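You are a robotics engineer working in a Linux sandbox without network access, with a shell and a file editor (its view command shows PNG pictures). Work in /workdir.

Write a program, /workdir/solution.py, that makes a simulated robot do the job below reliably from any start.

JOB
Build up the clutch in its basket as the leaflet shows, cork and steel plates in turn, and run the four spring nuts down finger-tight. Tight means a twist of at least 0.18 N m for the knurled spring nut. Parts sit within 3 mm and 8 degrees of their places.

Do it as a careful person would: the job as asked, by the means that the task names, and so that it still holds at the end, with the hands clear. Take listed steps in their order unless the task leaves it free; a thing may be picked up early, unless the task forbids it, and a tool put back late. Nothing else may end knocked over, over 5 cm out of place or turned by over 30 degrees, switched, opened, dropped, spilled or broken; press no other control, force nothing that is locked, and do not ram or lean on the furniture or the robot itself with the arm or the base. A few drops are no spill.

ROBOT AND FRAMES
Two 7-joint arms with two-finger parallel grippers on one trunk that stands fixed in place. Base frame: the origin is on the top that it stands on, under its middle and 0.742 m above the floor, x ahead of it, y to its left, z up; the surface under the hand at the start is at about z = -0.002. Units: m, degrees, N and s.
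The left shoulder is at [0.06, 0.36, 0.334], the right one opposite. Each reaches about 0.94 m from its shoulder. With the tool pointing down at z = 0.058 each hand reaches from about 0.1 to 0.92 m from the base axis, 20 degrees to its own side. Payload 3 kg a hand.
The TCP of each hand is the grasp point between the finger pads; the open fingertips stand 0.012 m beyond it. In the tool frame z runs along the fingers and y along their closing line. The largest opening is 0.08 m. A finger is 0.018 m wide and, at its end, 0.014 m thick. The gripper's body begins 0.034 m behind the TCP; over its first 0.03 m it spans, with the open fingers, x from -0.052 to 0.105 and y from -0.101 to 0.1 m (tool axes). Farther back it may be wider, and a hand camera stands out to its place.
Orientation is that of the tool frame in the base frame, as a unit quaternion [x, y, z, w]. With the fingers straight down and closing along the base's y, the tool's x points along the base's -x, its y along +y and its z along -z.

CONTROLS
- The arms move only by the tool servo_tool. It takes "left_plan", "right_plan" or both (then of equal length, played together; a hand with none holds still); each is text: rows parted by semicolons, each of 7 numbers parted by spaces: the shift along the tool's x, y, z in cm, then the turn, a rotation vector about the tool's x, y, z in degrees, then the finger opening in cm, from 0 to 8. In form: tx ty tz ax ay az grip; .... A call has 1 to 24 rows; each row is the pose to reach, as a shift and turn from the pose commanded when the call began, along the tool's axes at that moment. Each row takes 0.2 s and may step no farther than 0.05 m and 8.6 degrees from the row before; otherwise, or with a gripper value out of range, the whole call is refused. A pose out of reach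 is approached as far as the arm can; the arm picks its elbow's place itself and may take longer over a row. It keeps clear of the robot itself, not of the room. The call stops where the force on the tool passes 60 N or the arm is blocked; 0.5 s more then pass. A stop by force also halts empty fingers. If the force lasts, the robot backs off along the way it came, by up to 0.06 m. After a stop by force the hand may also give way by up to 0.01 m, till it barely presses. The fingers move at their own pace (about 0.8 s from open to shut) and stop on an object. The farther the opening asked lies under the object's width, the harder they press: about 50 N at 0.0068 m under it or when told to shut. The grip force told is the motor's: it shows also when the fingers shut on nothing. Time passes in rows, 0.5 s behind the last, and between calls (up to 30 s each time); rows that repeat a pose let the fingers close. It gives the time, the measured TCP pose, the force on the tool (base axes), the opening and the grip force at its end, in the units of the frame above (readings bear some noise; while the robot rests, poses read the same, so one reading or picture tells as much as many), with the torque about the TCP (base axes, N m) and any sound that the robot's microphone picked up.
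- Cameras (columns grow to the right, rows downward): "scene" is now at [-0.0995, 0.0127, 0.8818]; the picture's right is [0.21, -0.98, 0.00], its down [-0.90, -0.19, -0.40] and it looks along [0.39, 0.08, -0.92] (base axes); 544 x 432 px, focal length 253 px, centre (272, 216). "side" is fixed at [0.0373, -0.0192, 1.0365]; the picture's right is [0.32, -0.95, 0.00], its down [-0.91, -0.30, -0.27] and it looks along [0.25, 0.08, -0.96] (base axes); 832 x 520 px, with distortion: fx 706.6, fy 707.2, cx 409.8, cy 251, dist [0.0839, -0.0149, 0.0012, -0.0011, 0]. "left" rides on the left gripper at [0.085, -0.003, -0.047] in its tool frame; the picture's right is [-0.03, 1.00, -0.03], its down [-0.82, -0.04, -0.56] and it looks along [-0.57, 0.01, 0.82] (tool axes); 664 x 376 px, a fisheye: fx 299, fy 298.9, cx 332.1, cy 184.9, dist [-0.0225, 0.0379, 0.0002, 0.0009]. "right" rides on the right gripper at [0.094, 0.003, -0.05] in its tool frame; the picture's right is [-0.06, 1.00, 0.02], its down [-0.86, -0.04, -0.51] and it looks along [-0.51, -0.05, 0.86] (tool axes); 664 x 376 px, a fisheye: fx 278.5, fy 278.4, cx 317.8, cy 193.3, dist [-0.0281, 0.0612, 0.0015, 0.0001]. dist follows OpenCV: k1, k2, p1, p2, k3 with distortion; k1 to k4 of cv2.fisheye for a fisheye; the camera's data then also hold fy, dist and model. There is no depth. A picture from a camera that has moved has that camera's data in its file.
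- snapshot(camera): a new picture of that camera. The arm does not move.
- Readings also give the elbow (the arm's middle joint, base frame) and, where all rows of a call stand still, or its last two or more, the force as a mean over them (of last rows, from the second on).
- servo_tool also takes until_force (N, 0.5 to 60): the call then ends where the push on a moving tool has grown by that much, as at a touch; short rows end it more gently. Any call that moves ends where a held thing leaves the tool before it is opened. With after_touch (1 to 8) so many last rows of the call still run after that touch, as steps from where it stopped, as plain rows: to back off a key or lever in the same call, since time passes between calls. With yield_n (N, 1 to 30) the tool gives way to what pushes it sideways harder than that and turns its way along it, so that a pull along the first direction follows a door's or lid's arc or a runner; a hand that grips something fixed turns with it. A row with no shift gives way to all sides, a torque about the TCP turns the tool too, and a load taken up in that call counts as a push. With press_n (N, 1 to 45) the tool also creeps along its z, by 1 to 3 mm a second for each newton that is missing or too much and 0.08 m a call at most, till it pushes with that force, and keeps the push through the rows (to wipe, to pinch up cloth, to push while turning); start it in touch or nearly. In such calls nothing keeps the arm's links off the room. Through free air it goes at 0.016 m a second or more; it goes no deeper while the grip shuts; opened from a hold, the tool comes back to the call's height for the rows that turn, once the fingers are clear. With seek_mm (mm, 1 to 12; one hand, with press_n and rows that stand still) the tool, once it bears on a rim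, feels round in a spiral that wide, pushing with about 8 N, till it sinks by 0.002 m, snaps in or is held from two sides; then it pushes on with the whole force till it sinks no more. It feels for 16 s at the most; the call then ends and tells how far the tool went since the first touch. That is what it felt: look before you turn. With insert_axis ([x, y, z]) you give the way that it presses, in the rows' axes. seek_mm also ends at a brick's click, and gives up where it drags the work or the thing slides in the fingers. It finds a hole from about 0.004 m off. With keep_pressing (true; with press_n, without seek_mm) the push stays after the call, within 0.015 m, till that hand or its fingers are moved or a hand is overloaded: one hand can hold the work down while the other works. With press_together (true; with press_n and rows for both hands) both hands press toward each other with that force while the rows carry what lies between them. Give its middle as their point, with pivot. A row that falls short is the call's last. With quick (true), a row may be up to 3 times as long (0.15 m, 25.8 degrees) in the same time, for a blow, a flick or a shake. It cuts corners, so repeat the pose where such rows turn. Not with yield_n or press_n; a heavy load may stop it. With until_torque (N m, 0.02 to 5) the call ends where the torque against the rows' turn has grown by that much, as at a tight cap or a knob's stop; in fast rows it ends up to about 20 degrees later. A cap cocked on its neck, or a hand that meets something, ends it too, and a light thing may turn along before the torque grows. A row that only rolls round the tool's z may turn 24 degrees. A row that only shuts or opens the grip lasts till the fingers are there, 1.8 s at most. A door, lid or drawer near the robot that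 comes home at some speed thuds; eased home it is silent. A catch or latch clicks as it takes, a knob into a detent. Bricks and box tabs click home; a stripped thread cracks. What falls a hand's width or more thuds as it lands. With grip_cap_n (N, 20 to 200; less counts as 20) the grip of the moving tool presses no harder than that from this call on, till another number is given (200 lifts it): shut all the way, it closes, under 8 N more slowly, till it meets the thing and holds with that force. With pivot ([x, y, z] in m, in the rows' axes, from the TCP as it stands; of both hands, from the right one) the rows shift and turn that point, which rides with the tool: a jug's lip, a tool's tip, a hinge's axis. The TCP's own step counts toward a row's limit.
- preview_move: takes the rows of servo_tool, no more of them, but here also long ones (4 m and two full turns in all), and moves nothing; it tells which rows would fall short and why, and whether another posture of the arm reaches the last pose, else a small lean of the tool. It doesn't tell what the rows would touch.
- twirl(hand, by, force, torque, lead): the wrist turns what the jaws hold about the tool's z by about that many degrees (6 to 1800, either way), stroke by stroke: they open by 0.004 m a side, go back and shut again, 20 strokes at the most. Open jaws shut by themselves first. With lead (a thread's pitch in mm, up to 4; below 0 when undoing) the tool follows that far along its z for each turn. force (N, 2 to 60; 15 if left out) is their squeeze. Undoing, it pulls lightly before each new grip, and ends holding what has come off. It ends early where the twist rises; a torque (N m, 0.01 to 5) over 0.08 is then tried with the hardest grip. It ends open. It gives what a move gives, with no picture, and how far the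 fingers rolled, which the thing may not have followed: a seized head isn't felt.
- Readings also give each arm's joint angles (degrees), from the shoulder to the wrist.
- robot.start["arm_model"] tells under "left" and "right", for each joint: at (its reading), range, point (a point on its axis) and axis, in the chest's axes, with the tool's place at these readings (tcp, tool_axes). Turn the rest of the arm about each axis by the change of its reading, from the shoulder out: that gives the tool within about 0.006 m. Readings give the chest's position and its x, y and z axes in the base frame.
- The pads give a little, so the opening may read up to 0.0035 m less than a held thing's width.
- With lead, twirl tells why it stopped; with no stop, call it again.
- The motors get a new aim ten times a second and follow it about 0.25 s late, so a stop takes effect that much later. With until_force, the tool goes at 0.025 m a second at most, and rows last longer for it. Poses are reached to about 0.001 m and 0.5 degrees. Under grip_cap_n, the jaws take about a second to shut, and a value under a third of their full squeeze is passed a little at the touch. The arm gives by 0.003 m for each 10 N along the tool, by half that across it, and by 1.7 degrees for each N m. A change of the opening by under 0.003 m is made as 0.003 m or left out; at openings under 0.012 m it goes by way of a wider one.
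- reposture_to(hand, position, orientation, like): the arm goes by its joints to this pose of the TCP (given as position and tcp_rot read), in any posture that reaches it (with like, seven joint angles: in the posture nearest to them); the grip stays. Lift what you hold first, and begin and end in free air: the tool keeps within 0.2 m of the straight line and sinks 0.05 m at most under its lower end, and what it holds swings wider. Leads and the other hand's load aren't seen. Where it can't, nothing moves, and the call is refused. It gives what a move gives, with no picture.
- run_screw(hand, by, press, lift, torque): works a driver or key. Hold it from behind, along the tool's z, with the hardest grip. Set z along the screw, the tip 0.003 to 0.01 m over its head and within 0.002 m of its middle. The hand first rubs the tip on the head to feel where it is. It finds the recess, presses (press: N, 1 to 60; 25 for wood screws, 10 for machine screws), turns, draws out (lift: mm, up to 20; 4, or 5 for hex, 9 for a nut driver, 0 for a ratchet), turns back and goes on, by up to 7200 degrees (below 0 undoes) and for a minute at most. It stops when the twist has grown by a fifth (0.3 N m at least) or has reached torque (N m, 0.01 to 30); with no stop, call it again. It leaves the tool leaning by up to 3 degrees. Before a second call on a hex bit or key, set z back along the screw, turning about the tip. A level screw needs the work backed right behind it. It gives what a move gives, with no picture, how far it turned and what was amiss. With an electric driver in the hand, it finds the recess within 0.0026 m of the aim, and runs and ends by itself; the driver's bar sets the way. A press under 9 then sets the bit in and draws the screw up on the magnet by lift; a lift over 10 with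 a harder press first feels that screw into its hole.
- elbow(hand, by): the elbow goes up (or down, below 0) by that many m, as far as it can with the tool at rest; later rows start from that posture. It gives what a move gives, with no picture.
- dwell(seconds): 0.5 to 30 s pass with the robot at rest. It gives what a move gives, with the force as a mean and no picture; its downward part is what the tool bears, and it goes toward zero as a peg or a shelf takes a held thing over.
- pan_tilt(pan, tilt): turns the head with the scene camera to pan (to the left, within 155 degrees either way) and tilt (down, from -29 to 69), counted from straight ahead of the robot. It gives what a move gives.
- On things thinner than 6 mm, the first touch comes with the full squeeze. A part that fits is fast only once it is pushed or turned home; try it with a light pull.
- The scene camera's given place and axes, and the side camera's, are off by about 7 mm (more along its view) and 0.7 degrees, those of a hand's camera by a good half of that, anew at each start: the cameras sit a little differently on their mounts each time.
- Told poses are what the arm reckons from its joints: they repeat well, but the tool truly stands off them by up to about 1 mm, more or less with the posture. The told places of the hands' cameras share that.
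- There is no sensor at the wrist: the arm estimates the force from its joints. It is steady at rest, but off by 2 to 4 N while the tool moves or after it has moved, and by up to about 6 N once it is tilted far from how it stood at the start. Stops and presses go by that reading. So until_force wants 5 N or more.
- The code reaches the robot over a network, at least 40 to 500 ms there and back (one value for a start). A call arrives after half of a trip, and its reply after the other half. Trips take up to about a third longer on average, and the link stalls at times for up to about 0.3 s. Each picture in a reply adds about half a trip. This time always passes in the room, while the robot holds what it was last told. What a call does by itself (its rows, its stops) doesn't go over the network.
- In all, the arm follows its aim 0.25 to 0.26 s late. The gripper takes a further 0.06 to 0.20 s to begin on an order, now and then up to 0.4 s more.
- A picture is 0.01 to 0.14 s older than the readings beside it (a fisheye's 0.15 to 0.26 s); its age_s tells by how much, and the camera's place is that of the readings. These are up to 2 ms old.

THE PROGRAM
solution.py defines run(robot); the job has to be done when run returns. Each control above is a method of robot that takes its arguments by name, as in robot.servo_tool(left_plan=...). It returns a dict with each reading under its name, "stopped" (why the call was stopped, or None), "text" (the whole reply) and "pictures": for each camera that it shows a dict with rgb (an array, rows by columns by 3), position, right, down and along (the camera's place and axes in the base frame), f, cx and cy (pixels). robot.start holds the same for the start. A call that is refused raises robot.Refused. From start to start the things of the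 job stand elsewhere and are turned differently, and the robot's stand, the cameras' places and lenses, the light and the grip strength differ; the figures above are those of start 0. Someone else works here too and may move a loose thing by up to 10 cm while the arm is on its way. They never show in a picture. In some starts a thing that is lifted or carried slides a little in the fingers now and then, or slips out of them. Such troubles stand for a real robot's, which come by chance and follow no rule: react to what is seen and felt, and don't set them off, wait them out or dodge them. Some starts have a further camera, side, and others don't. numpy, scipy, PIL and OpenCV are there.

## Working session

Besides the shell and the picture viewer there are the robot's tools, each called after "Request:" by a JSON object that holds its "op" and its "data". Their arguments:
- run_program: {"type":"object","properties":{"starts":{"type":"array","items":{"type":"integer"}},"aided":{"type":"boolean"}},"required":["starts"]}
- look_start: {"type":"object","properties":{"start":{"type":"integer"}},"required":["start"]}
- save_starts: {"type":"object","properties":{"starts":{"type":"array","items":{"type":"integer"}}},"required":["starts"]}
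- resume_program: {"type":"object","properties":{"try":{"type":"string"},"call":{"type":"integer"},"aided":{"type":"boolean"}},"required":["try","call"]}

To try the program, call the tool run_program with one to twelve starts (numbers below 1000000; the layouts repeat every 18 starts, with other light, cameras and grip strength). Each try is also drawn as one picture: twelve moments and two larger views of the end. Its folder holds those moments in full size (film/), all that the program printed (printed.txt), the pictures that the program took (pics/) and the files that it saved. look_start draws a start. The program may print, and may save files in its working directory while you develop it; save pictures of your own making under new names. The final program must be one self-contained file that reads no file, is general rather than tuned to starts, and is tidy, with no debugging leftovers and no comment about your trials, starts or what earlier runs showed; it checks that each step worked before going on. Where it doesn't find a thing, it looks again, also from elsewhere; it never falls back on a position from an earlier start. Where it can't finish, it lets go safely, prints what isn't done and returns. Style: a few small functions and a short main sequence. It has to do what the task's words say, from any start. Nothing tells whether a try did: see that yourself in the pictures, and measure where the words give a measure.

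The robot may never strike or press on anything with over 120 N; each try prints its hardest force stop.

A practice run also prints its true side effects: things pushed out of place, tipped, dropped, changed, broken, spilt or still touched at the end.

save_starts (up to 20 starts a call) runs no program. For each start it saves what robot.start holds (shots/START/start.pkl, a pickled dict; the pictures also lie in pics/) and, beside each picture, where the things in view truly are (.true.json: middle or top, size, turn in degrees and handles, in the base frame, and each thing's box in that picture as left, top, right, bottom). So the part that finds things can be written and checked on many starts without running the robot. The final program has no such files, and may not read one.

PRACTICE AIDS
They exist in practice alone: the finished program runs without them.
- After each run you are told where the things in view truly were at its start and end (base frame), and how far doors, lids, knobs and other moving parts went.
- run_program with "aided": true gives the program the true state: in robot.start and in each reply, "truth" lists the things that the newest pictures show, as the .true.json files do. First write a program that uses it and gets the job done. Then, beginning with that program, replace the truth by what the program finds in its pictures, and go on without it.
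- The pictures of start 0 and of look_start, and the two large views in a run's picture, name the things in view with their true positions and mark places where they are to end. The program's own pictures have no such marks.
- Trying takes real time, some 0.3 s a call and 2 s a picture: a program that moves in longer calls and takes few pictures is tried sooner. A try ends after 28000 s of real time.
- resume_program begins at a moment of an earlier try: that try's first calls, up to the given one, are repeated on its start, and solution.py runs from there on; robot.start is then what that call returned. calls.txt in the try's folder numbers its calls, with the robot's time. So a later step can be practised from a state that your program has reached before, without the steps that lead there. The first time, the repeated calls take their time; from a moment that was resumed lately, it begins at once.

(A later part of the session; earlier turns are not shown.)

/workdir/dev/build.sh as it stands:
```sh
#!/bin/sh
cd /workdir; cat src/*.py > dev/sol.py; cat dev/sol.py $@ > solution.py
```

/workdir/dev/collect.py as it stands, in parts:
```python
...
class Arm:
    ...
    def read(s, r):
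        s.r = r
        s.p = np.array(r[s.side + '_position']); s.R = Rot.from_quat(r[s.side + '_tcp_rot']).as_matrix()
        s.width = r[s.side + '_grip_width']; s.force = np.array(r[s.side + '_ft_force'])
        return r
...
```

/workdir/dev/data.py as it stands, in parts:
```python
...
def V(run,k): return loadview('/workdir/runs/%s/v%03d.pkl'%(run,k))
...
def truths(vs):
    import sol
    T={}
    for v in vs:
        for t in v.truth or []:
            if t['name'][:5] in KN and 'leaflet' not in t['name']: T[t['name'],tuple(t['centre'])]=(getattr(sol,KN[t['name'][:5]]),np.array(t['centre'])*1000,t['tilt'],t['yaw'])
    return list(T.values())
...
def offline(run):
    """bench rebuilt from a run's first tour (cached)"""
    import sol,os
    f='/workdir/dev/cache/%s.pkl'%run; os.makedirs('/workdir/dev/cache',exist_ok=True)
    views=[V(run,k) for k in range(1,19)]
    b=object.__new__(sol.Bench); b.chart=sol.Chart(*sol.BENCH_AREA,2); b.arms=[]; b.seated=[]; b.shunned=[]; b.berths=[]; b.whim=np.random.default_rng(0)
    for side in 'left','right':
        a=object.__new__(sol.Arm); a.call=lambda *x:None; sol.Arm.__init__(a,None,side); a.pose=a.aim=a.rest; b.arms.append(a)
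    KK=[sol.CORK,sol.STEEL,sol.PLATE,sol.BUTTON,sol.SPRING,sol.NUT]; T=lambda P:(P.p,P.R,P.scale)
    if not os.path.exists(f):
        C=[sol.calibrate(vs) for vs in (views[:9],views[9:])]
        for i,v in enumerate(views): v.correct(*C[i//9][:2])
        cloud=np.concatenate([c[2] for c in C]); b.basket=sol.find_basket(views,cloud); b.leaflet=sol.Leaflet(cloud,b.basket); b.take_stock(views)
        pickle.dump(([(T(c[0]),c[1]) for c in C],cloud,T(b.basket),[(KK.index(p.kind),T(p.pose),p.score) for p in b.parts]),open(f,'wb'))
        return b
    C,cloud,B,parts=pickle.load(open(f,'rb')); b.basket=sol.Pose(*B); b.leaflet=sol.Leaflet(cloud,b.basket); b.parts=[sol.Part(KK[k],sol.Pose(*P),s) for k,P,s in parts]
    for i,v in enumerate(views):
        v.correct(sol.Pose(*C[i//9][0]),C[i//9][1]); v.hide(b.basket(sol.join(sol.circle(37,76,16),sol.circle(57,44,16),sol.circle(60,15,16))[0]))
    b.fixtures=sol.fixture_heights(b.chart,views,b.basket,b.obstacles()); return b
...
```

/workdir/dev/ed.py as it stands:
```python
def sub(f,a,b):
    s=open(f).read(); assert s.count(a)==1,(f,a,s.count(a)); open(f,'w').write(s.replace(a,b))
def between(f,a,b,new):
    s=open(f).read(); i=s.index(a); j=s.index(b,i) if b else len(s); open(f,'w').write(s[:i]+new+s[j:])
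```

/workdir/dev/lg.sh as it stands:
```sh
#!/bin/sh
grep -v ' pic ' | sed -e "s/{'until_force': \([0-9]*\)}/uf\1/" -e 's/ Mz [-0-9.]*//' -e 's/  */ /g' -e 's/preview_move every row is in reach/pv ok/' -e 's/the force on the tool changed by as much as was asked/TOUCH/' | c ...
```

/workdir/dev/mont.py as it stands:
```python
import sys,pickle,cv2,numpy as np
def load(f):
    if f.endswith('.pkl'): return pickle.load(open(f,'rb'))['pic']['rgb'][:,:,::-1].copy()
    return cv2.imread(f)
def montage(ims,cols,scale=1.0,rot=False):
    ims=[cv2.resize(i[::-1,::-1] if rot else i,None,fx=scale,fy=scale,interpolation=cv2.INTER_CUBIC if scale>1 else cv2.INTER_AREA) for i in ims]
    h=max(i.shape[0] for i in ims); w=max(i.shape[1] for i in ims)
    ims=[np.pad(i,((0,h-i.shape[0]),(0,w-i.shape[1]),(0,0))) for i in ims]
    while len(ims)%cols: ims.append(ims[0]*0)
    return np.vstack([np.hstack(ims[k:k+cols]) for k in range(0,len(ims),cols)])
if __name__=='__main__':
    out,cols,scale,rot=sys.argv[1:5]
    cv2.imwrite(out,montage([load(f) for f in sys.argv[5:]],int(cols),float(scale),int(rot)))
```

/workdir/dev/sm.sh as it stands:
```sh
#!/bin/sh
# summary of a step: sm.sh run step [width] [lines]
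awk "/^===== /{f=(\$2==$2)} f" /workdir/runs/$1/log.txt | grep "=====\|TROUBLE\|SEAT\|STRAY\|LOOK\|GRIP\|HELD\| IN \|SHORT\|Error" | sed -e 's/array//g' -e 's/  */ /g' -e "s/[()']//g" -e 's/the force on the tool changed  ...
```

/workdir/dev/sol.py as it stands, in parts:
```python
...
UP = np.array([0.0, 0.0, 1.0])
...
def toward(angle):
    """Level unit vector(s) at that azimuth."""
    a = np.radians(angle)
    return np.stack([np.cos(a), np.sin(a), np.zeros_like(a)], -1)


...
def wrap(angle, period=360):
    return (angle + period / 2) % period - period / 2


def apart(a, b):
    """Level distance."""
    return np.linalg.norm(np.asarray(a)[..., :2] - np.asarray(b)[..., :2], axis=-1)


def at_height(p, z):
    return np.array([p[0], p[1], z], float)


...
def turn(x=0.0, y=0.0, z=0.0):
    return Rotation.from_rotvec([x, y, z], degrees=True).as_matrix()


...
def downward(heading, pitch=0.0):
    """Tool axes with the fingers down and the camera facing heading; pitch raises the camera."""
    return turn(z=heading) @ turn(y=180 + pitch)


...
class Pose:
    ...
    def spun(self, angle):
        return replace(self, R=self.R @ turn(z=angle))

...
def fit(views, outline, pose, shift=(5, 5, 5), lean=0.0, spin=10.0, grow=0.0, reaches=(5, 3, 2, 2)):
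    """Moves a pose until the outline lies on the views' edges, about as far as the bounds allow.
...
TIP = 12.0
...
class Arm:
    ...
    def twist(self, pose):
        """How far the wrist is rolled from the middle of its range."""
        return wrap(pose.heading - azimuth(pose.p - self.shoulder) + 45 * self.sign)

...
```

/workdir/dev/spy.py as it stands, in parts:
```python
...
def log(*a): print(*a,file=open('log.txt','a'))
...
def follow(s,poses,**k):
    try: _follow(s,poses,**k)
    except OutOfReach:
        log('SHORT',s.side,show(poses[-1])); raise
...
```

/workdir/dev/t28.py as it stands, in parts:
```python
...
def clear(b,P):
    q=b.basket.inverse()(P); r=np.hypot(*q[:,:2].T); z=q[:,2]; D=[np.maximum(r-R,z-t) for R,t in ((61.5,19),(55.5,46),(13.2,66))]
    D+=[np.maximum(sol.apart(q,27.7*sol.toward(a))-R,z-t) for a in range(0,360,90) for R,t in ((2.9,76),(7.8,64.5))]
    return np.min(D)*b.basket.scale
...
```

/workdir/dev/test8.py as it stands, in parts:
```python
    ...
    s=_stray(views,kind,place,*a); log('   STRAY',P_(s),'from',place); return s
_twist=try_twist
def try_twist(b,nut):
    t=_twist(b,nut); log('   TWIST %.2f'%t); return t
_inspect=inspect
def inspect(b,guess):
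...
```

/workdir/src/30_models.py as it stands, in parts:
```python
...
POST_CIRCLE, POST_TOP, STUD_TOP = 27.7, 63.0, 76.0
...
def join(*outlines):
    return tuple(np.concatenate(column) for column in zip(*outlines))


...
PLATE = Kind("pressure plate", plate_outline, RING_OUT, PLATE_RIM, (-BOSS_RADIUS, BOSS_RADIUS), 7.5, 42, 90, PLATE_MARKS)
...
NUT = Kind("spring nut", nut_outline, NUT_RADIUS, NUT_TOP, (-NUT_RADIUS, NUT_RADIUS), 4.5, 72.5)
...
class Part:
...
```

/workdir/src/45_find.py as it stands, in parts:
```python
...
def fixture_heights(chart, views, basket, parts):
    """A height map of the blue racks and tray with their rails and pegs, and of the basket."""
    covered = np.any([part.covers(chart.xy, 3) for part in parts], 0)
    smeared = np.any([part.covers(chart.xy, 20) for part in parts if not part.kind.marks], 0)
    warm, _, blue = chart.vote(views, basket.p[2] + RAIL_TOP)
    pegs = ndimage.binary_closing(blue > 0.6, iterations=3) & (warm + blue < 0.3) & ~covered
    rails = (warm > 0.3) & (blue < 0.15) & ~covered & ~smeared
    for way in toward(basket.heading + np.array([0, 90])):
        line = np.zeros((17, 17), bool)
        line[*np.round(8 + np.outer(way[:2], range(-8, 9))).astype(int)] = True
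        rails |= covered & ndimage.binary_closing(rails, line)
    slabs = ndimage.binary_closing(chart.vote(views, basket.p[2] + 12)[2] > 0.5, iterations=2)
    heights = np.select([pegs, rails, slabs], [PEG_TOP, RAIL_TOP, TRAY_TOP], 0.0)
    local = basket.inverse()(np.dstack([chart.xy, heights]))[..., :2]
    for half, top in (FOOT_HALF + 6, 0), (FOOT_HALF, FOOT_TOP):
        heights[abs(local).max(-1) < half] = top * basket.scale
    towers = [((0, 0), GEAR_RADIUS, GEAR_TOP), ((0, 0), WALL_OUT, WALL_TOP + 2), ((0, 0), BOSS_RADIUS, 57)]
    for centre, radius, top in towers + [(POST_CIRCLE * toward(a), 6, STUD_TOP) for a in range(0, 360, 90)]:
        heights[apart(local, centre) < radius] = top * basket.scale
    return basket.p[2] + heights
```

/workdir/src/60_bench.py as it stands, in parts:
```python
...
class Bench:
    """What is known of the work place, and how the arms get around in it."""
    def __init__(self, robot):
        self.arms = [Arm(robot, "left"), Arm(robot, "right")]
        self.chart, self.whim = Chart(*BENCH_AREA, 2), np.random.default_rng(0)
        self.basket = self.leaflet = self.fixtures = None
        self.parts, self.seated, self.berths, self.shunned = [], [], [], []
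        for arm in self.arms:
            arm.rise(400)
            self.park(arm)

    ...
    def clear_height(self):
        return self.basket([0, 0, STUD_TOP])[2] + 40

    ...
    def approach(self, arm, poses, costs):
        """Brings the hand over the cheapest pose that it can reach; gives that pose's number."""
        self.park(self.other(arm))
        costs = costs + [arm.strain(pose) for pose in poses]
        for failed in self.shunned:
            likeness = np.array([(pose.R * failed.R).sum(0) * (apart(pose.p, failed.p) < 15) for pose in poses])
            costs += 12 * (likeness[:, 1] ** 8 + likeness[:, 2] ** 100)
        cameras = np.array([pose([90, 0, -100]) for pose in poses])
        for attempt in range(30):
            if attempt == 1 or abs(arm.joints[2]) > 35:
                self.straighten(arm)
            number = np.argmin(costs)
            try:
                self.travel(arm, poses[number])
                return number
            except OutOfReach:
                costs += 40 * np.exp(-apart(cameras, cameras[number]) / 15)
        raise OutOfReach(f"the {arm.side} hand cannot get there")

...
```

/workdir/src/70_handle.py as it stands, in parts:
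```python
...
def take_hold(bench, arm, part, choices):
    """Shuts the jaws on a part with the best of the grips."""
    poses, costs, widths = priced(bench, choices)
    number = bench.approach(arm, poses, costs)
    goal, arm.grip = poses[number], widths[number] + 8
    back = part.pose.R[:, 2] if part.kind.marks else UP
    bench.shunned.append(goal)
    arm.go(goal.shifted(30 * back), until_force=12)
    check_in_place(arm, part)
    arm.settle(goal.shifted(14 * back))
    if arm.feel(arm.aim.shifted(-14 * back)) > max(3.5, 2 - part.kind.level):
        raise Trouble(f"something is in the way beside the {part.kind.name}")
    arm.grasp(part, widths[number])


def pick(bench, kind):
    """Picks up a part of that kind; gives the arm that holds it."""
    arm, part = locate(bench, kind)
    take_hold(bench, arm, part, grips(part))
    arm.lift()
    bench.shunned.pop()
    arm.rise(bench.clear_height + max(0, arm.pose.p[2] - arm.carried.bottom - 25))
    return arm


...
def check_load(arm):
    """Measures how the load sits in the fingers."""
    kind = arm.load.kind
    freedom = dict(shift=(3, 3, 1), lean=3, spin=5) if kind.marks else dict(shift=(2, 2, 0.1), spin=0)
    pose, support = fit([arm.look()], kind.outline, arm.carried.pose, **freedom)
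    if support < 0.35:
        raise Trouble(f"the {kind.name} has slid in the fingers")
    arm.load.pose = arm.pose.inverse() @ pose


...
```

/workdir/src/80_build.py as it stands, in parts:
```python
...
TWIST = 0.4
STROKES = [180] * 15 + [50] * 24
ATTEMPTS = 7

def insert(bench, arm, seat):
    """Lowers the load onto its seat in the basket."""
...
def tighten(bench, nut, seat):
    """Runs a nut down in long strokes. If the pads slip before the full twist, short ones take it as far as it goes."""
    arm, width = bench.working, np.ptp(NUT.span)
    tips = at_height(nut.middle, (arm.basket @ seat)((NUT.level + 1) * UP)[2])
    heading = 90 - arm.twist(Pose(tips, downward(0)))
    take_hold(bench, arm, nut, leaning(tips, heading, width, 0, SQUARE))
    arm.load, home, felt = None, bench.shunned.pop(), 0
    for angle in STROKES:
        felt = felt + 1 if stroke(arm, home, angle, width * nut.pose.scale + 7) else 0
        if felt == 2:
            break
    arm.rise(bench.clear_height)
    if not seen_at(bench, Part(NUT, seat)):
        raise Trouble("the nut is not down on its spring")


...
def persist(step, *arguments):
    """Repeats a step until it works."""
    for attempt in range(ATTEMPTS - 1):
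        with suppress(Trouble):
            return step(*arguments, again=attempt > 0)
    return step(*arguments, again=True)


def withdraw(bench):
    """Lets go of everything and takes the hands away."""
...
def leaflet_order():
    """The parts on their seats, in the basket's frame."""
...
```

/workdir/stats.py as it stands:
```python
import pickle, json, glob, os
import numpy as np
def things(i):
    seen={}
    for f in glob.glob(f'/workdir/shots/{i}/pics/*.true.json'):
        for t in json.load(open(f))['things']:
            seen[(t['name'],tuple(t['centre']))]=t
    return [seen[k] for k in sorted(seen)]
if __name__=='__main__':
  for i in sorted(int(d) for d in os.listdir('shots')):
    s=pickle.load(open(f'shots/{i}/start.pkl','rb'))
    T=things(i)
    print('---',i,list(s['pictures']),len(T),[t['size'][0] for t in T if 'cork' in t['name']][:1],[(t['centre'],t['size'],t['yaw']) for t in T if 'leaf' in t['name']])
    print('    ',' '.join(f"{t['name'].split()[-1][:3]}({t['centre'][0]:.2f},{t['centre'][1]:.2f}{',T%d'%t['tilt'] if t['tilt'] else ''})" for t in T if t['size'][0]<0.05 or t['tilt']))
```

View /workdir/v/a.png

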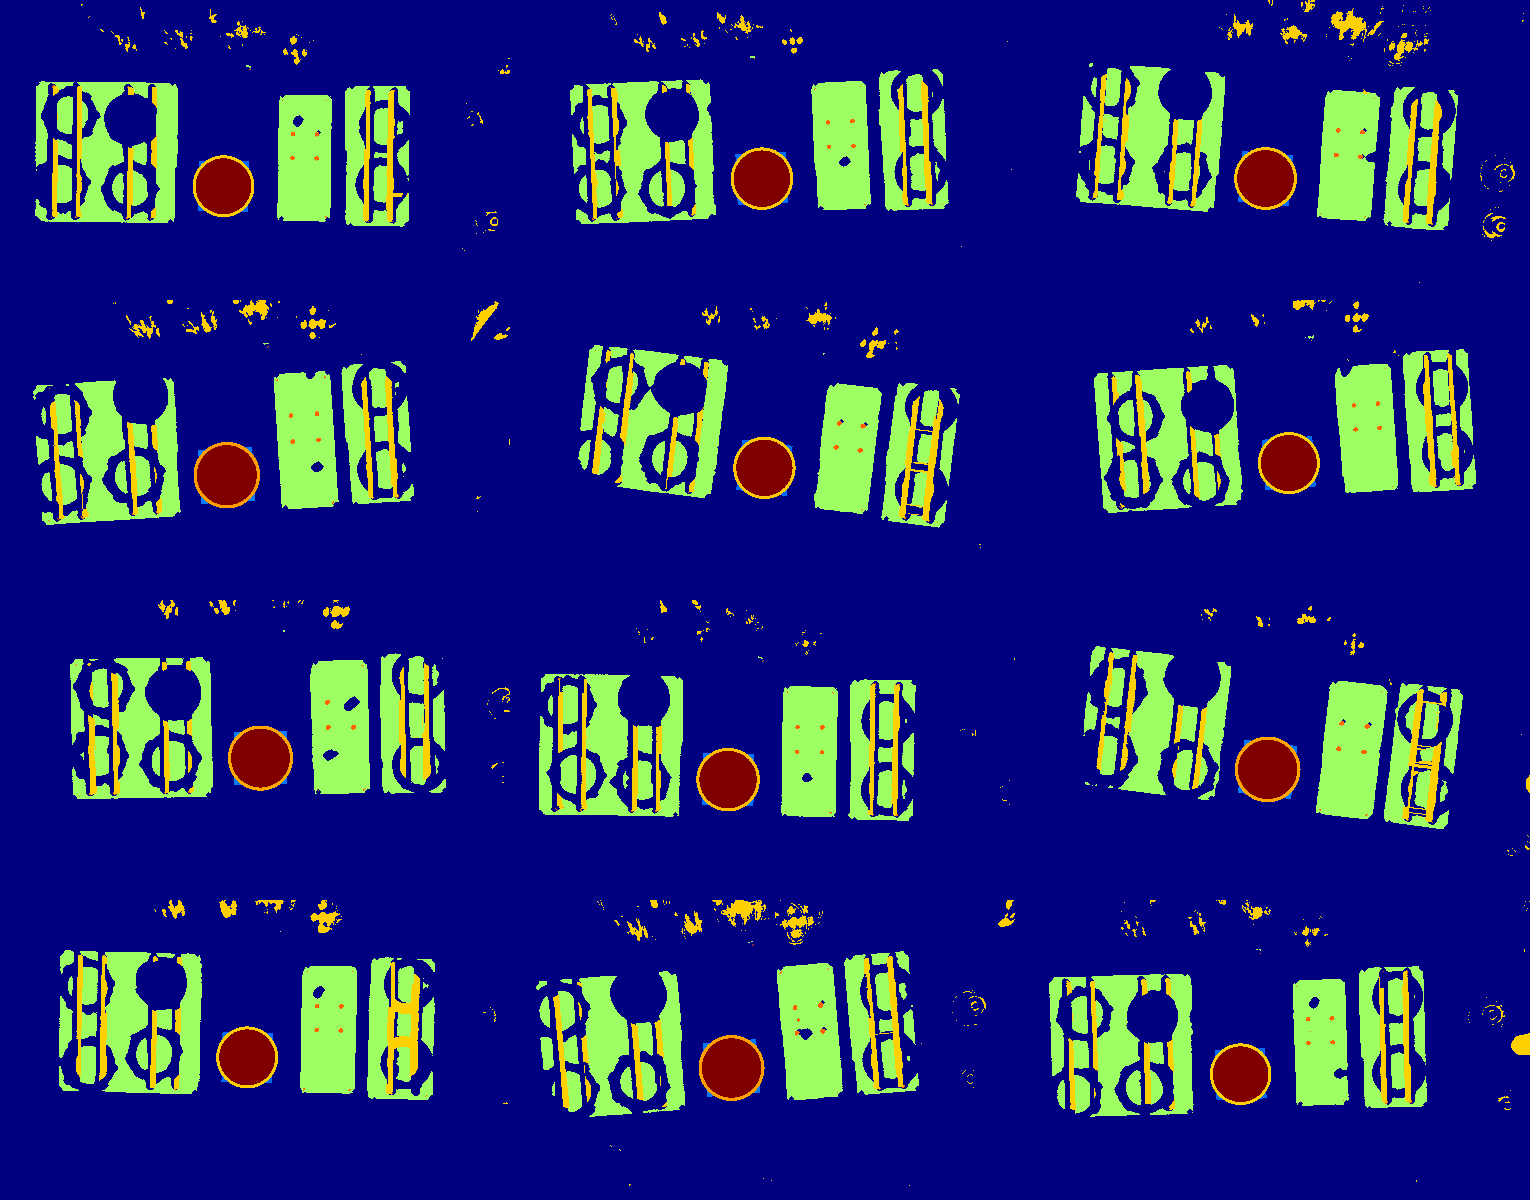

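```bash
cd /workdir && python3 - <<'E'
import sys; sys.path.insert(0,'dev')
from ed import *
between('src/45_find.py',"    for way in toward(basket.heading","    slabs = ndimage",'''    lengthwise = np.zeros((49, 49), bool)
    lengthwise[*np.round(24 + np.outer(toward(wrap(basket.heading, 90))[:2], range(-24, 25))).astype(int)] = True
    rails |= covered & ndimage.binary_closing(rails, lengthwise)
''')
sub('src/70_handle.py',"    bench.shunned.pop()\n","")
sub('src/70_handle.py',"bench.shunned.append","bench.tried.append")
sub('src/60_bench.py',"self.berths, self.shunned =","self.berths, self.tried =")
sub('src/60_bench.py',"""        for failed in self.shunned:
            likeness = np.array([(pose.R * failed.R).sum(0) * (apart(pose.p, failed.p) < 15) for pose in poses])""","""        for grip in self.tried:
            likeness = np.array([(pose.R * grip.R).sum(0) * (apart(pose.p, grip.p) < 15) for pose in poses])""")
f='src/80_build.py'
between(f,"    tips = at_height(nut.middle","    for angle in STROKES",'''    home = Pose(at_height(nut.middle, (arm.basket @ seat)((NUT.level + 1) * UP)[2] + TIP), downward(0))
    home = home.spun(arm.twist(home) - 90)
    take_hold(bench, arm, nut, [(home, width, 0)])
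    arm.load, felt = None, 0
''')
between('dev/test8.py',"_twist=try_twist","_inspect=inspect",'''_stroke=stroke
def stroke(arm,home,angle,o):
    t=_stroke(arm,home,angle,o); marks.append('T' if t else '.' if angle>90 else ','); return t
marks=[]
_tighten=tighten
def tighten(*a):
    marks.clear()
    try: _tighten(*a)
    finally: log('   TWIST',''.join(marks))
''')
sub('dev/data.py',"b.shunned=[]","b.tried=[]")
E
cat > dev/test10.py <<'E'

# resume harness: explore again, then assume that the first FROM steps are done
def _run(robot):
    bench,goals=Bench(robot),leaflet_order()
    try:
        global find_basket
        fb=find_basket
        def find_basket(*a):
            B=fb(*a); T=[np.array(t['centre'])*1000 for v in a[0] for t in v.truth or []]
            done=[g for g in goals if any(np.linalg.norm((t-Part(g.kind,B@g.pose).middle+[0,0,5*(g.kind is NUT)])*[.6,.6,.3 if g.kind is PLATE else 1])<2 for t in T)]
            bench.seated=[Part(g.kind,B@g.pose) for g in done]
            for g in done: goals.remove(g)
            log('DONE',len(done)); return B
        persist(bench.explore)
        for goal in goals: persist(install,bench,goal)
    except Trouble as t: print('Stopped',t)
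    finally: withdraw(bench)
_l2=Arm.look
def look2(s):
    v=_l2(s); v.truth=s.robot.truth; return v
Arm.look=look2
E
sh dev/build.sh dev/spy.py dev/test8.py; for s in 5 6 9 14 30 13; do echo $s $(grep -B4 "===== 11" runs/023_start$s/log.txt | grep -o "#[0-9]*" | tail -1); done
```

```text
5 #554
6 #534
9 #541
14 #876
30 #1066
13 #534
```

```bash
cd /workdir && cat > dev/test10.py <<'E'

# resume harness: the first FROM steps are done
FROM,TO=11,12
def _run(robot):
    bench,goals=Bench(robot),leaflet_order()
    try:
        global find_basket
        fb=find_basket
        def find_basket(*a):
            B=fb(*a); bench.seated=[Part(g.kind,B@g.pose) for g in goals[:FROM]]; return B
        persist(bench.explore)
        for goal in goals[FROM:TO]: persist(install,bench,goal)
    except Trouble as t: print('Stopped',t)
    finally: withdraw(bench)
E
sed -i 's/^ATTEMPTS = 7/ATTEMPTS = 7/' src/80_build.py; echo "ATTEMPTS=2" >> dev/test10.py; sh dev/build.sh dev/spy.py dev/test8.py dev/test10.py
```

```text
(no output)
```

Request:
{"op": "resume_program", "data": {"try": "023_start6", "call": 534, "aided": true}}

```text
start 6: the program crashed; ended at 1033 s after 0 calls; force stops 0; side effects: none; picture: runs/032_start6/film.png
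truly, at the start (base frame, m): cork-lined plate middle [0.296, 0.17, 0.014], turned -82.0 degrees; toothed steel plate middle [0.289, -0.314, 0.013], turned -83.0 degrees; cork-lined plate middle [0.308, 0.312, 0.014], turned -90.0 degrees; toothed steel plate middle [0.464, -0.314, 0.013], turned -85.0 degrees; cork-lined plate middle [0.439, 0.304, 0.014], turned -93.0 degrees; pressure plate middle [0.428, 0.165, 0.021], turned -97.0 degrees; brass thrust button middle [0.461, -0.057, 0.004], turned 60.0 degrees; clutch spring middle [0.403, -0.175, 0.02], turned -167.0 degrees; clutch spring middle [0.215, -0.095, 0.004], turned 5.0 degrees; clutch spring middle [0.341, -0.088, 0.004], turned -150.0 degrees; clutch spring middle [0.307, -0.134, 0.02], turned 56.0 degrees; knurled spring nut middle [0.227, 0.021, -0.001], turned 157.0 degrees; knurled spring nut middle [0.462, 0.035, -0.001], turned 94.0 degrees; knurled spring nut middle [0.191, 0.062, -0.001], turned -170.0 degrees; knurled spring nut middle [0.207, -0.152, -0.001], turned 77.0 degrees; clutch pack leaflet middle [0.641, 0.012, 0.134], turned -89.0 degrees
truly, at the end (base frame, m): cork-lined plate middle [0.304, -0.002, 0.023], turned 136.0 degrees; toothed steel plate middle [0.303, -0.002, 0.026], turned 1.0 degrees; cork-lined plate middle [0.303, -0.002, 0.029], turned 136.0 degrees; toothed steel plate middle [0.303, -0.003, 0.031], turned -58.0 degrees; cork-lined plate middle [0.304, -0.002, 0.034], turned -134.0 degrees; pressure plate middle [0.304, -0.002, 0.045], turned -179.0 degrees; brass thrust button middle [0.304, -0.002, 0.052], turned -29.0 degrees; clutch spring middle [0.304, -0.031, 0.051], turned -136.0 degrees; clutch spring middle [0.274, -0.003, 0.051], turned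 -11.0 degrees; clutch spring middle [0.332, -0.001, 0.051], turned -74.0 degrees; clutch spring middle [0.303, 0.028, 0.051], turned 12.0 degrees; knurled spring nut middle [0.227, 0.021, -0.001], turned 157.0 degrees; knurled spring nut middle [0.462, 0.035, -0.001], turned 94.0 degrees; knurled spring nut middle [0.191, 0.062, -0.001], turned -170.0 degrees; knurled spring nut middle [0.207, -0.152, -0.001], turned 77.0 degrees; clutch pack leaflet middle [0.641, 0.012, 0.134], turned -89.0 degrees
Traceback (most recent call last):
  File "solution.py", line 1530, in run
    rng=np.random.default_rng(int(abs(robot.start['left_position'][0])*1e4)+int(robot.start['pictures']['left']['f']*100))
                                                                                ~~~~~~~~~~~~~~~~~~~~~~~^^^^^^^^
KeyError: 'left'
```

```bash
cd /workdir && sed -i "s/+int(robot.start\['pictures'\]\['left'\]\['f'\]\*100))/+int(robot.start['pictures'].get('left',{'f':1})['f']*100))/" dev/test8.py && sh dev/build.sh dev/spy.py dev/test8.py dev/test10.py
```

```text
(no output)
```

Request:
{"op": "resume_program", "data": {"try": "023_start6", "call": 534, "aided": true}}

```text
start 6: the program ran to its end; ended at 1360 s after 179 calls; force stops 0; side effects: none; picture: runs/033_start6/film.png
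truly, at the start (base frame, m): cork-lined plate middle [0.296, 0.17, 0.014], turned -82.0 degrees; toothed steel plate middle [0.289, -0.314, 0.013], turned -83.0 degrees; cork-lined plate middle [0.308, 0.312, 0.014], turned -90.0 degrees; toothed steel plate middle [0.464, -0.314, 0.013], turned -85.0 degrees; cork-lined plate middle [0.439, 0.304, 0.014], turned -93.0 degrees; pressure plate middle [0.428, 0.165, 0.021], turned -97.0 degrees; brass thrust button middle [0.461, -0.057, 0.004], turned 60.0 degrees; clutch spring middle [0.403, -0.175, 0.02], turned -167.0 degrees; clutch spring middle [0.215, -0.095, 0.004], turned 5.0 degrees; clutch spring middle [0.341, -0.088, 0.004], turned -150.0 degrees; clutch spring middle [0.307, -0.134, 0.02], turned 56.0 degrees; knurled spring nut middle [0.227, 0.021, -0.001], turned 157.0 degrees; knurled spring nut middle [0.462, 0.035, -0.001], turned 94.0 degrees; knurled spring nut middle [0.191, 0.062, -0.001], turned -170.0 degrees; knurled spring nut middle [0.207, -0.152, -0.001], turned 77.0 degrees; clutch pack leaflet middle [0.641, 0.012, 0.134], turned -89.0 degrees
truly, at the end (base frame, m): cork-lined plate middle [0.304, -0.002, 0.023], turned 136.0 degrees; cork-lined plate middle [0.303, -0.002, 0.029], turned 136.0 degrees; toothed steel plate middle [0.303, -0.003, 0.031], turned -58.0 degrees; cork-lined plate middle [0.304, -0.002, 0.034], turned -134.0 degrees; pressure plate middle [0.304, -0.002, 0.045], turned -179.0 degrees; brass thrust button middle [0.304, -0.002, 0.052], turned -29.0 degrees; clutch spring middle [0.304, -0.031, 0.051], turned -136.0 degrees; clutch spring middle [0.274, -0.003, 0.051], turned -11.0 degrees; clutch spring middle [0.332, -0.001, 0.051], turned -74.0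 degrees; clutch spring middle [0.303, 0.028, 0.051], turned 12.0 degrees; knurled spring nut middle [0.227, 0.021, -0.001], turned 157.0 degrees; knurled spring nut middle [0.462, 0.035, -0.001], turned 94.0 degrees; knurled spring nut middle [0.191, 0.062, -0.001], turned -170.0 degrees; knurled spring nut middle [0.207, -0.152, -0.001], turned 77.0 degrees; clutch pack leaflet middle [0.641, 0.012, 0.134], turned -89.0 degrees
Stopped the basket is not in sight
CRASHED
2 troubles
```

```bash
cd /workdir && sh dev/sm.sh 033_start6 11 200; grep -B34 TWIST runs/033_start6/log.txt | sh dev/lg.sh 190 | cut -c1-150
```

```text
(no output)
```

```bash
cd /workdir && tail -12 runs/033_start6/log.txt | cut -c1-150; python3 - <<'E'
import sys; sys.path.insert(0,'dev')
from ed import *
sub('src/60_bench.py',"        return self.basket([0, 0, STUD_TOP])[2] + 40","        return self.basket(STUD_TOP * UP)[2] + 40 if self.basket else 200")
sub('dev/test10.py',"B=fb(*a); ","B=Pose(*map(np.array,BASKET[:2]),BASKET[2]); ")
sub('dev/test10.py',"FROM,TO=11,12\n","")
E
cat > dev/res.sh <<'E'
#!/bin/sh
# res.sh RUN_startN FROM TO [extra files]: build for resuming
cd /workdir; R=$1; python3 -c "
import pickle; B=pickle.load(open('runs/$1/state.pkl','rb'))['B']; print('BASKET=',[B[0].tolist(),B[1].tolist(),float(B[2])]); print('FROM,TO=$2,$3')" > /tmp/res.py; shift 3
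sh dev/build.sh dev/spy.py dev/test8.py /tmp/res.py dev/test10.py $@
E
sh dev/res.sh 023_start6 11 12
```

```text
  File "solution.py", line 1399, in withdraw
    empty_hands(bench)
    ~~~~~~~~~~~^^^^^^^
  File "solution.py", line 1287, in empty_hands
    arm.rise(bench.clear_height)
             ^^^^^^^^^^^^^^^^^^
  File "solution.py", line 924, in clear_height
    return self.basket([0, 0, STUD_TOP])[2] + 40
           ~~~~~~~~~~~^^^^^^^^^^^^^^^^^^
TypeError: 'NoneType' object is not callable

END
```

Request:
{"op": "resume_program", "data": {"try": "023_start6", "call": 534, "aided": true}}

```text
start 6: the program ran to its end; ended at 1309 s after 142 calls; force stops 0; side effects: none; picture: runs/034_start6/film.png
truly, at the start (base frame, m): cork-lined plate middle [0.296, 0.17, 0.014], turned -82.0 degrees; toothed steel plate middle [0.289, -0.314, 0.013], turned -83.0 degrees; cork-lined plate middle [0.308, 0.312, 0.014], turned -90.0 degrees; toothed steel plate middle [0.464, -0.314, 0.013], turned -85.0 degrees; cork-lined plate middle [0.439, 0.304, 0.014], turned -93.0 degrees; pressure plate middle [0.428, 0.165, 0.021], turned -97.0 degrees; brass thrust button middle [0.461, -0.057, 0.004], turned 60.0 degrees; clutch spring middle [0.403, -0.175, 0.02], turned -167.0 degrees; clutch spring middle [0.215, -0.095, 0.004], turned 5.0 degrees; clutch spring middle [0.341, -0.088, 0.004], turned -150.0 degrees; clutch spring middle [0.307, -0.134, 0.02], turned 56.0 degrees; knurled spring nut middle [0.227, 0.021, -0.001], turned 157.0 degrees; knurled spring nut middle [0.462, 0.035, -0.001], turned 94.0 degrees; knurled spring nut middle [0.191, 0.062, -0.001], turned -170.0 degrees; knurled spring nut middle [0.207, -0.152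, -0.001], turned 77.0 degrees; clutch pack leaflet middle [0.641, 0.012, 0.134], turned -89.0 degrees
truly, at the end (base frame, m): cork-lined plate middle [0.304, -0.002, 0.023], turned 136.0 degrees; toothed steel plate middle [0.303, -0.002, 0.026], turned 1.0 degrees; cork-lined plate middle [0.303, -0.002, 0.029], turned 136.0 degrees; toothed steel plate middle [0.303, -0.003, 0.031], turned -58.0 degrees; cork-lined plate middle [0.304, -0.002, 0.034], turned -134.0 degrees; pressure plate middle [0.304, -0.002, 0.045], turned -179.0 degrees; brass thrust button middle [0.304, -0.002, 0.052], turned -29.0 degrees; clutch spring middle [0.304, -0.031, 0.051], turned -136.0 degrees; clutch spring middle [0.274, -0.003, 0.051], turned -11.0 degrees; clutch spring middle [0.332, -0.001, 0.051], turned -74.0 degrees; clutch spring middle [0.303, 0.028, 0.051], turned 12.0 degrees; knurled spring nut middle [0.333, -0.002, 0.072], turned 128.0 degrees; knurled spring nut middle [0.462, 0.035, -0.001], turned 94.0 degrees; knurled spring nut middle [0.191, 0.062, -0.001], turned -170.0 degrees; knurled spring nut middle [0.207, -0.152, -0.001], turned 77.0 degrees
CRASHED
0 troubles
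```

```bash
cd /workdir && sh dev/sm.sh 034_start6 11 200; grep -B34 TWIST runs/034_start6/log.txt | sh dev/lg.sh 190 | cut -c1-150
```

```text
===== 11 spring nut
 LOOK pic 29 nut [227 21 0] t0 s25.0 -> nut [227 22 0] t0 s14.9 [nut, [ 0.41, -0.71, -0.87], 0]
 GRIP nut [227 22 0] t0 s14.9 w15.6 [ 1.91 0.16 17.73] h-19.1 ax[-17.69 0.01] s1.060
 HELD spring nut pic 31 [ 4.55 -0.33 16.91] h-19.1 ax[-17.69 0.01] s1.060 [nut, [-2.4 , 0.3 , 1.69], 0]
 IN [25.85 1.74 69.47] h-30.3 ax[ 0.13 -0.11] s1.000
 SEAT 11 pic 34 True [nut, [ 0.84, -0.55, -0.72], 0]
 tightenbench, part, Poseat_heightgoal.pose.p, NUT_SEAT
 _holdb,arm,part,choices; log GRIP,P_part,w%.1f%arm.opening,showarm.load.pose
numpy._core._exceptions._UFuncOutputCastingError: Cannot cast ufunc add output from dtypefloat64 to dtypeint64 with casting rule same_kind
 #113 t1254 servo l {'grip_cap_n': 200} [223.1 22.8 11.5] h-19.9 [ -0.01 -17.99] F [0.5, -0.3, 1.5] w15.6 39.6 [117 37 -50 158 -42 -19 96] 
 GRIP nut [227 22 0] t0 s14.9 w15.6 [ 1.91 0.16 17.73] h-19.1 ax[-17.69 0.01] s1.060
 #114 t1256 servo l uf20 [223.1 22.7 36. ] h-19.9 [ -0.01 -17.99] F [0.3, -0.5, -0.4] w15.6 39.9 [119 30 -54 160 -43 -14 94] 
 #115 t1258 servo l [223.2 22.9 114.4] h-19.9 [ -0.12 -17.97] F [0.6, -0.3, 0.6] w15.6 40.1 [ 164 7 -103 164 -50 6 91] 
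 #116 t1259 servo l [223.4 22.5 115.2] h-19.9 [ -0.01 -17.99] F [0.3, -0.7, 1.1] w15.6 40.6 [ 164 9 -102 165 -42 5 85] 
 #117 t1260 servo l [225.6 21.6 116.2] h-19.9 [ -0.01 -17.99] F [-0.5, -0.5, 0.9] w15.6 40.1 [ 164 10 -102 165 -39 5 82] 
 #118 t1265 repos l [320.3 -0. 230.4] h-19.9 [ -0.01 -17.99] F [-0.2, -0.6, 0.3] w15.6 40.0 [ 56 -13 -2 155 -25 26 56] 
 #119 pv ok
 #120 t1268 servo l [329.5 1.8 113.5] h-48.2 [ -0.09 -18.25] F [-0.6, -0.6, 0.8] w15.6 40.0 [ 56 9 -9 156 -34 -3 33] 
 fit nut_outline 1 [-2.2 1.73 -0.04] [ 0. 0. -0.] 0.62
 #122 t1270 servo l uf12 [331.9 0.1 97.1] h-48.2 [ -0.09 -18.25] F [-1.0, 0.7, 0.8] w15.6 40.3 [ 61 13 -15 154 -36 -6 36] 
 #123 t1272 servo l uf7 [332. -0.8 92. ] h-48.2 [ -0.09 -18.25] F [-0.4, -0.5, 2.0] w15.6 40.2 [ 62 14 -16 154 -36 -7 36] TOUCH 
 #124 t1276 servo l {'press_n': 8, 'seek_mm': 3, 'insert_axis': [0.3130834528299432, -0.0015430322886010595, 0.949724365600587]} [330. 1.5 85. ] h-48.
 {'stopped': 'stopped in row 3 (left hand): it sank and bears again, or is held from two sides; the commanded pose is now the measured one', 'time': 1
 IN [25.85 1.74 69.47] h-30.3 ax[ 0.13 -0.11] s1.000
 #125 t1278 servo l [330. 1.5 84.9] h-48.7 [ 0.02 -17.82] F [0.8, 0.4, 0.6] w23.7 0.0 [ 62 15 -16 154 -37 -8 36] 
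 #126 t1279 servo l [330.1 1.4 114.4] h-48.6 [ -0.01 -17.93] F [0.5, -0.6, -0.2] w23.7 0.1 [ 50 8 -3 156 -34 -2 32] 
 #127 pv ok
 #128 t1282 servo l [334.2 9.2 114. ] h-100.2 [-0.01 -0.16] F [-0.1, -1.0, 1.8] w80.1 0.0 [ 7 10 42 148 -16 25 -37] 
 #130 t1284 servo l [333.5 9.2 190. ] h-100.1 [-0.01 -0.16] F [-0.1, -0.4, -0.3] w80.1 0.0 [ 5 -6 48 147 8 37 -54] 
 #131 t1286 servo l [319.7 0.3 229.5] h-100.1 [-0.01 -0.16] F [0.6, -0.9, 0.5] w80.1 0.1 [ 8 -13 46 145 14 44 -56] 
 #132 t1288 repos l [320. 0.2 229.6] h-100.0 [-0.19 -0.31] F [-0.5, 0.1, 1.8] w80.1 0.0 [ 55 -9 -1 146 0 43 -46] 
 #133 pv ok
 #134 t1292 servo l [342.2 -1.1 115.1] h-179.9 [ 0.46 -0.34] F [0.4, 0.0, 0.7] w80.1 0.1 [ 52 9 0 145 0 26 -128] 
 #136 pv ok
 #137 t1298 servo l [321.9 2.2 114. ] h-20.0 [-0.02 -0.11] F [0.6, -0.7, 1.0] w80.1 0.0 [ 71 8 -16 148 5 24 30] 
 #138 t1299 servo l [323.2 2.2 114.3] h-20.1 [ 0.09 -0.13] F [0.5, -0.8, 0.1] w80.1 0.0 [ 71 8 -16 148 5 24 30] 
 fit nut_outline 3 [ 0.29 -0.37 -0.49] [-0. -0. -0.] 0.75
 TWIST 
```

```bash
cd /workdir && sed -i 's/\[(home, width, 0)\]/[(home, width, 0.0)]/' src/80_build.py && sh dev/build.sh && cd dev && cat > t33.py <<'E'
from data import *
import sol,os
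K={k.name:k for k in (sol.BUTTON,sol.SPRING,sol.NUT)}; R={}
for d in sorted(glob.glob('/workdir/runs/02[13]_*')+glob.glob('/workdir/runs/03[4-9]_*')):
    L=open(d+'/log.txt').read(); run=os.path.basename(d)
    for dl,name,k in re.findall(r'fit \w+ 1 \[(.*?)\].*\n   HELD (.*?) pic (\d+)',L):
        if name not in K: continue
        v=V(run,int(k)); _,p,Rm,s=pickle.load(open(d+'/h%03d.pkl'%int(k),'rb')); P=sol.Pose(p-np.array(dl.split(),float),Rm,s); kind=K[name]
        T=[q for kk,q,t,y in truths([v]) if kk is kind and np.linalg.norm(q-p)<20]
        if not T or P.tilt>10: continue
        F=sol.turn(z=v.tool.heading); row=[(T[0]-sol.Part(kind,P).middle)@F]
        for sh in (2,2,.1),(1,1,1),(1,1,.5),(.3,.3,.3): row.append((T[0]-sol.Part(kind,sol.fit([v],kind.outline,P,sh,spin=0)[0]).middle)@F)
        R.setdefault(name,[]).append(np.ravel(row))
for n,r in R.items(): r=np.array(r); print(n,len(r)); print(r.mean(0)); print(np.sqrt((r**2).mean(0))); print(abs(r).max(0))
E
python3 t33.py
```

```text
thrust button 15
[ 0.09  0.1   0.66 -0.93  0.15  0.65 -0.08  0.12  0.02 -0.45  0.13  0.33 -0.15  0.12  0.3 ]
[0.43 0.51 0.8  1.09 0.49 0.79 0.48 0.49 0.55 0.63 0.49 0.58 0.41 0.47 0.56]
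[0.94 0.97 1.35 1.93 1.05 1.34 0.96 1.11 1.01 1.13 1.08 0.95 0.86 0.92 0.95]
spring 45
[-0.18  0.08 -0.15 -0.49  0.13 -0.15 -0.29  0.12 -0.29 -0.37  0.12 -0.2  -0.23  0.11 -0.23]
[0.54 0.65 0.53 0.83 0.48 0.52 0.65 0.45 0.67 0.65 0.47 0.55 0.55 0.5  0.56]
[1.65 1.43 1.39 2.05 1.02 1.39 1.69 0.95 1.8  1.7  1.   1.33 1.69 0.96 1.4 ]
spring nut 27
[ 0.05  0.01 -0.35 -0.24  0.12 -0.35 -0.15  0.11 -0.45 -0.21  0.12 -0.41 -0.05  0.08 -0.49]
[0.43 0.55 0.57 1.07 0.41 0.57 0.4  0.4  0.61 0.48 0.4  0.56 0.37 0.41 0.61]
[0.97 1.12 1.16 2.81 0.93 1.17 0.99 0.92 1.3  1.15 0.92 1.27 0.93 0.93 1.25]
```

```bash
cd /workdir && sed -i 's/dict(shift=(2, 2, 0.1), spin=0)/dict(shift=(1, 1, 1), spin=0)/' src/70_handle.py && sh dev/res.sh 023_start6 11 12
```

```text
(no output)
```

Request:
{"op": "resume_program", "data": {"try": "023_start6", "call": 534, "aided": true}}

```text
start 6: the program ran to its end; ended at 1464 s after 200 calls; force stops 0; side effects: none; picture: runs/035_start6/film.png
truly, at the start (base frame, m): cork-lined plate middle [0.296, 0.17, 0.014], turned -82.0 degrees; toothed steel plate middle [0.289, -0.314, 0.013], turned -83.0 degrees; cork-lined plate middle [0.308, 0.312, 0.014], turned -90.0 degrees; toothed steel plate middle [0.464, -0.314, 0.013], turned -85.0 degrees; cork-lined plate middle [0.439, 0.304, 0.014], turned -93.0 degrees; pressure plate middle [0.428, 0.165, 0.021], turned -97.0 degrees; brass thrust button middle [0.461, -0.057, 0.004], turned 60.0 degrees; clutch spring middle [0.403, -0.175, 0.02], turned -167.0 degrees; clutch spring middle [0.215, -0.095, 0.004], turned 5.0 degrees; clutch spring middle [0.341, -0.088, 0.004], turned -150.0 degrees; clutch spring middle [0.307, -0.134, 0.02], turned 56.0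 degrees; knurled spring nut middle [0.227, 0.021, -0.001], turned 157.0 degrees; knurled spring nut middle [0.462, 0.035, -0.001], turned 94.0 degrees; knurled spring nut middle [0.191, 0.062, -0.001], turned -170.0 degrees; knurled spring nut middle [0.207, -0.152, -0.001], turned 77.0 degrees; clutch pack leaflet middle [0.641, 0.012, 0.134], turned -89.0 degrees
truly, at the end (base frame, m): cork-lined plate middle [0.304, -0.001, 0.023], turned 136.0 degrees; cork-lined plate middle [0.303, -0.002, 0.029], turned 136.0 degrees; cork-lined plate middle [0.304, -0.002, 0.034], turned -134.0 degrees; pressure plate middle [0.304, -0.002, 0.044], turned -179.0 degrees; brass thrust button middle [0.304, -0.002, 0.052], turned -29.0 degrees; clutch spring middle [0.304, -0.031, 0.05], turned -136.0 degrees; clutch spring middle [0.274, -0.003, 0.05], turned -11.0 degrees; clutch spring middle [0.332, -0.001, 0.05], turned -74.0 degrees; clutch spring middle [0.303, 0.028, 0.05], turned 12.0 degrees; knurled spring nut middle [0.333, -0.002, 0.067], turned -163.0 degrees; knurled spring nut middle [0.462, 0.035, -0.001], turned 94.0 degrees; knurled spring nut middle [0.191, 0.062, -0.001], turned -170.0 degrees; knurled spring nut middle [0.207, -0.152, -0.001], turned 77.0 degrees
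0 troubles
```

```bash
cd /workdir && sh dev/sm.sh 035_start6 11 200; grep -B44 TWIST runs/035_start6/log.txt | sh dev/lg.sh 250 | sed -e 's/{.until_torque.*}/UT/' -e 's/servo //' -e 's/\[[-0-9 ]*\]//' | cut -c1-100
```

```text
===== 11 spring nut
 LOOK pic 29 nut [227 21 0] t0 s26.3 -> nut [226 21 0] t0 s14.3 [nut, [ 0.61, -0.38, -0.83], 0]
 GRIP nut [226 21 0] t0 s14.3 w15.6 [ 1.77 -0.49 17.6 ] h-19.2 ax[-17.48 -0.01] s1.060
 HELD spring nut pic 31 [ 1.54 -0.4 17.99] h-19.2 ax[-17.48 -0.01] s1.060 [nut, [-0.08, 0.17, 0.57], 0]
 IN [27.72 -0.54 69.1 ] h-29.9 ax[0.38 0.29] s1.000
 SEAT 11 pic 34 True [nut, [ 0.84, -0.55, -0.72], 0]
 GRIP nut [333 -2 73] t0 s20.0 w17.1 [-0.13 -0.01 12.61] h-9.5 ax[-0.11 0.01] s1.060
 SEAT 11 pic 38 True [nut, [ 0.84, -0.55, -0.42], 0]
 #157 t1334 l UT [333.4 -1.6 78.6] h171.6 [-0.01 -0.11] F [4.4, -1.0, 0.0] w17.1 39.8  
 #158 t1339 l [332.5 -1.6 79.3] h-28.4 [ 0.19 -0.17] F [0.6, 0.4, 0.9] w24.9 0.0  
 #159 t1341 l [331.7 -1.1 79.1] h-8.0 [-0.23 0.02] F [0.1, 0.2, 0.2] w24.9 0.0  
 #160 t1344 l UT [333.5 -1.8 79.8] h172.0 [-0.2 0.36] F [2.5, 0.3, 1.9] w16.2 40.3  
 #161 t1350 l [332.3 -1.5 79.5] h-28.5 [0.06 0.22] F [0.2, -0.4, 0.2] w25.2 0.0  
 #162 t1352 l [332.7 -2.2 79.1] h-8.1 [0.02 0.23] F [1.0, -0.7, 0.8] w25.2 0.2  
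 #163 t1355 l UT [333. -1.8 78.8] h171.6 [0.02 0.23] F [3.7, -0.5, 0.2] w16.2 40.6  
 #164 t1360 l [332. -1.2 79.4] h-28.5 [0.14 0.08] F [0.3, -0.1, 0.7] w25.2 0.0  
 #165 t1362 l [332.4 -1.6 79.2] h-7.9 [0.24 0.1 ] F [-0.1, 0.7, 0.4] w25.2 0.1  
 #166 t1365 l UT [333. -1.6 78.8] h171.6 [0.02 0.23] F [3.0, 0.1, 1.3] w15.9 39.6  
 #167 t1371 l [332.3 -1.2 79.4] h-28.6 [ 0.11 -0.03] F [0.5, -0.2, 1.0] w24.9 0.0  
 #168 t1372 l [332.6 -1.5 79.2] h-8.0 [-0.21 0.24] F [1.8, 0.7, 0.6] w24.9 0.1  
 #169 t1375 l UT [332.8 -1.7 79.5] h171.9 [0.02 0.23] F [3.6, 0.6, 2.5] w15.9 40.0  
 #170 t1381 l [332.3 -1.4 79.2] h-28.6 [0. 0.] F [0.6, -1.1, 0.2] w24.9 0.0  
 #171 t1382 l [332.4 -1.5 79.2] h-7.7 [0. 0.] F [0.2, -0.6, 1.0] w24.9 0.0  
 #172 t1385 l UT [333.1 -1.8 78.7] h171.7 [-0.11 0.12] F [3.5, -0.5, 0.4] w15.9 40.3  
 #173 t1391 l [332.5 -1.5 79.4] h-28.4 [-0.08 0.14] F [0.2, 0.9, 0.4] w24.9 0.1  
 #174 t1392 l [331.8 -2.3 79.8] h-8.0 [-0.11 0.12] F [0.8, 0.8, 0.3] w24.9 0.1  
 #175 t1396 l UT [333.5 -1.7 79.2] h171.6 [-0.1 0.24] F [2.9, 1.0, 0.5] w15.9 40.3  
 #176 t1401 l [332. -1.7 79.6] h-28.8 [ 0.19 -0.17] F [-0.2, 0.3, 0.7] w24.9 0.1  
 #177 t1403 l [331.8 -1.5 79.1] h-7.6 [-0.34 0.14] F [1.0, -0.8, 0.4] w24.9 0.0  
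 #178 t1407 l UT [332.6 -1.8 78.7] h171.9 [-0.23 0.02] F [0.8, 1.2, 1.6] w15.9 39.4  
 #179 t1413 l [332.4 -1. 79.8] h-28.8 [0.03 0.11] F [0.6, -0.1, 0.9] w24.9 0.0  
 #180 t1414 l [332. -1.4 79.6] h-8.3 [0.12 0.11] F [0.0, 0.0, 1.1] w24.9 0.1  
 #181 t1418 l UT [333.2 -1.8 79.3] h172.0 [0.01 0.11] F [1.5, 2.0, 2.7] w15.6 40.2  
 #182 t1424 l [332.8 -1.6 79.2] h-28.5 [ 0.11 -0.03] F [-0.3, -0.3, 0.9] w24.6 0.1  
 #183 t1425 l [332.6 -2.1 79.3] h-7.9 [-0.45 0.15] F [0.8, -1.0, 0.7] w24.6 0.1  
 #184 t1428 l UT [332.8 -1.7 79.1] h-117.1 [ 0.06 -0.1 ] F [1.9, 0.5, 1.2] w15.6 40.0  the torque gr
 #185 t1432 l [332.6 -1.3 79.3] h-7.5 [0.13 0.22] F [0.3, 0.1, 1.0] w24.6 0.1  
 #186 t1435 l UT [332.8 -1.6 80.1] h-36.6 [0.07 0.22] F [1.5, -1.0, 0.5] w15.9 40.5  the torque grew
 #187 t1437 l [332.5 -1.6 79.8] h-7.2 [0.14 0.34] F [1.5, -0.1, 1.0] w24.9 0.0  
 #188 t1438 l [332.8 -1.7 114.2] h-7.5 [0.13 0.22] F [0.6, 0.1, 0.2] w24.9 0.0  
 #189 pv ok
 #190 t1444 l [300.9 52. 113.8] h-140.1 [-0.11 -0.04] F [0.8, -0.3, 1.6] w80.1 0.1  
 #192 pv ok
 #193 t1450 l [265.8 22.6 114.2] h-19.9 [-0.11 0.02] F [1.4, -0.1, 0.6] w80.1 0.0  
 #195 pv ok
 #196 t1456 l [402.1 -0.9 114.8] h-180.0 [-0. 0.11] F [0.0, -0.4, 1.0] w80.1 0.0  
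 #197 t1457 l [402.3 -1.4 114.5] h-179.8 [-0. 0.11] F [1.3, -0.9, 2.1] w80.1 0.0  
 fit nut_outline 3 [ 0.3 -0.3 -0.35] [-0. 0. -0.01] 0.78
 TWIST ...........TT
```

```bash
cd /workdir && python3 - <<'E'
import sys; sys.path.insert(0,'dev')
from ed import *
between('src/80_build.py',"    arm.grip, turned =","    return bool(stopped)",'''    arm.grip, turned = opening, wrap(home.heading - arm.aim.heading - 90) + 90
    arm.follow([arm.aim.spun(-a) for a in np.linspace(0, turned, int(turned / 22) + 2)] + [home])
''')
E
sh dev/build.sh dev/spy.py dev/test8.py
```

```text
(no output)
```

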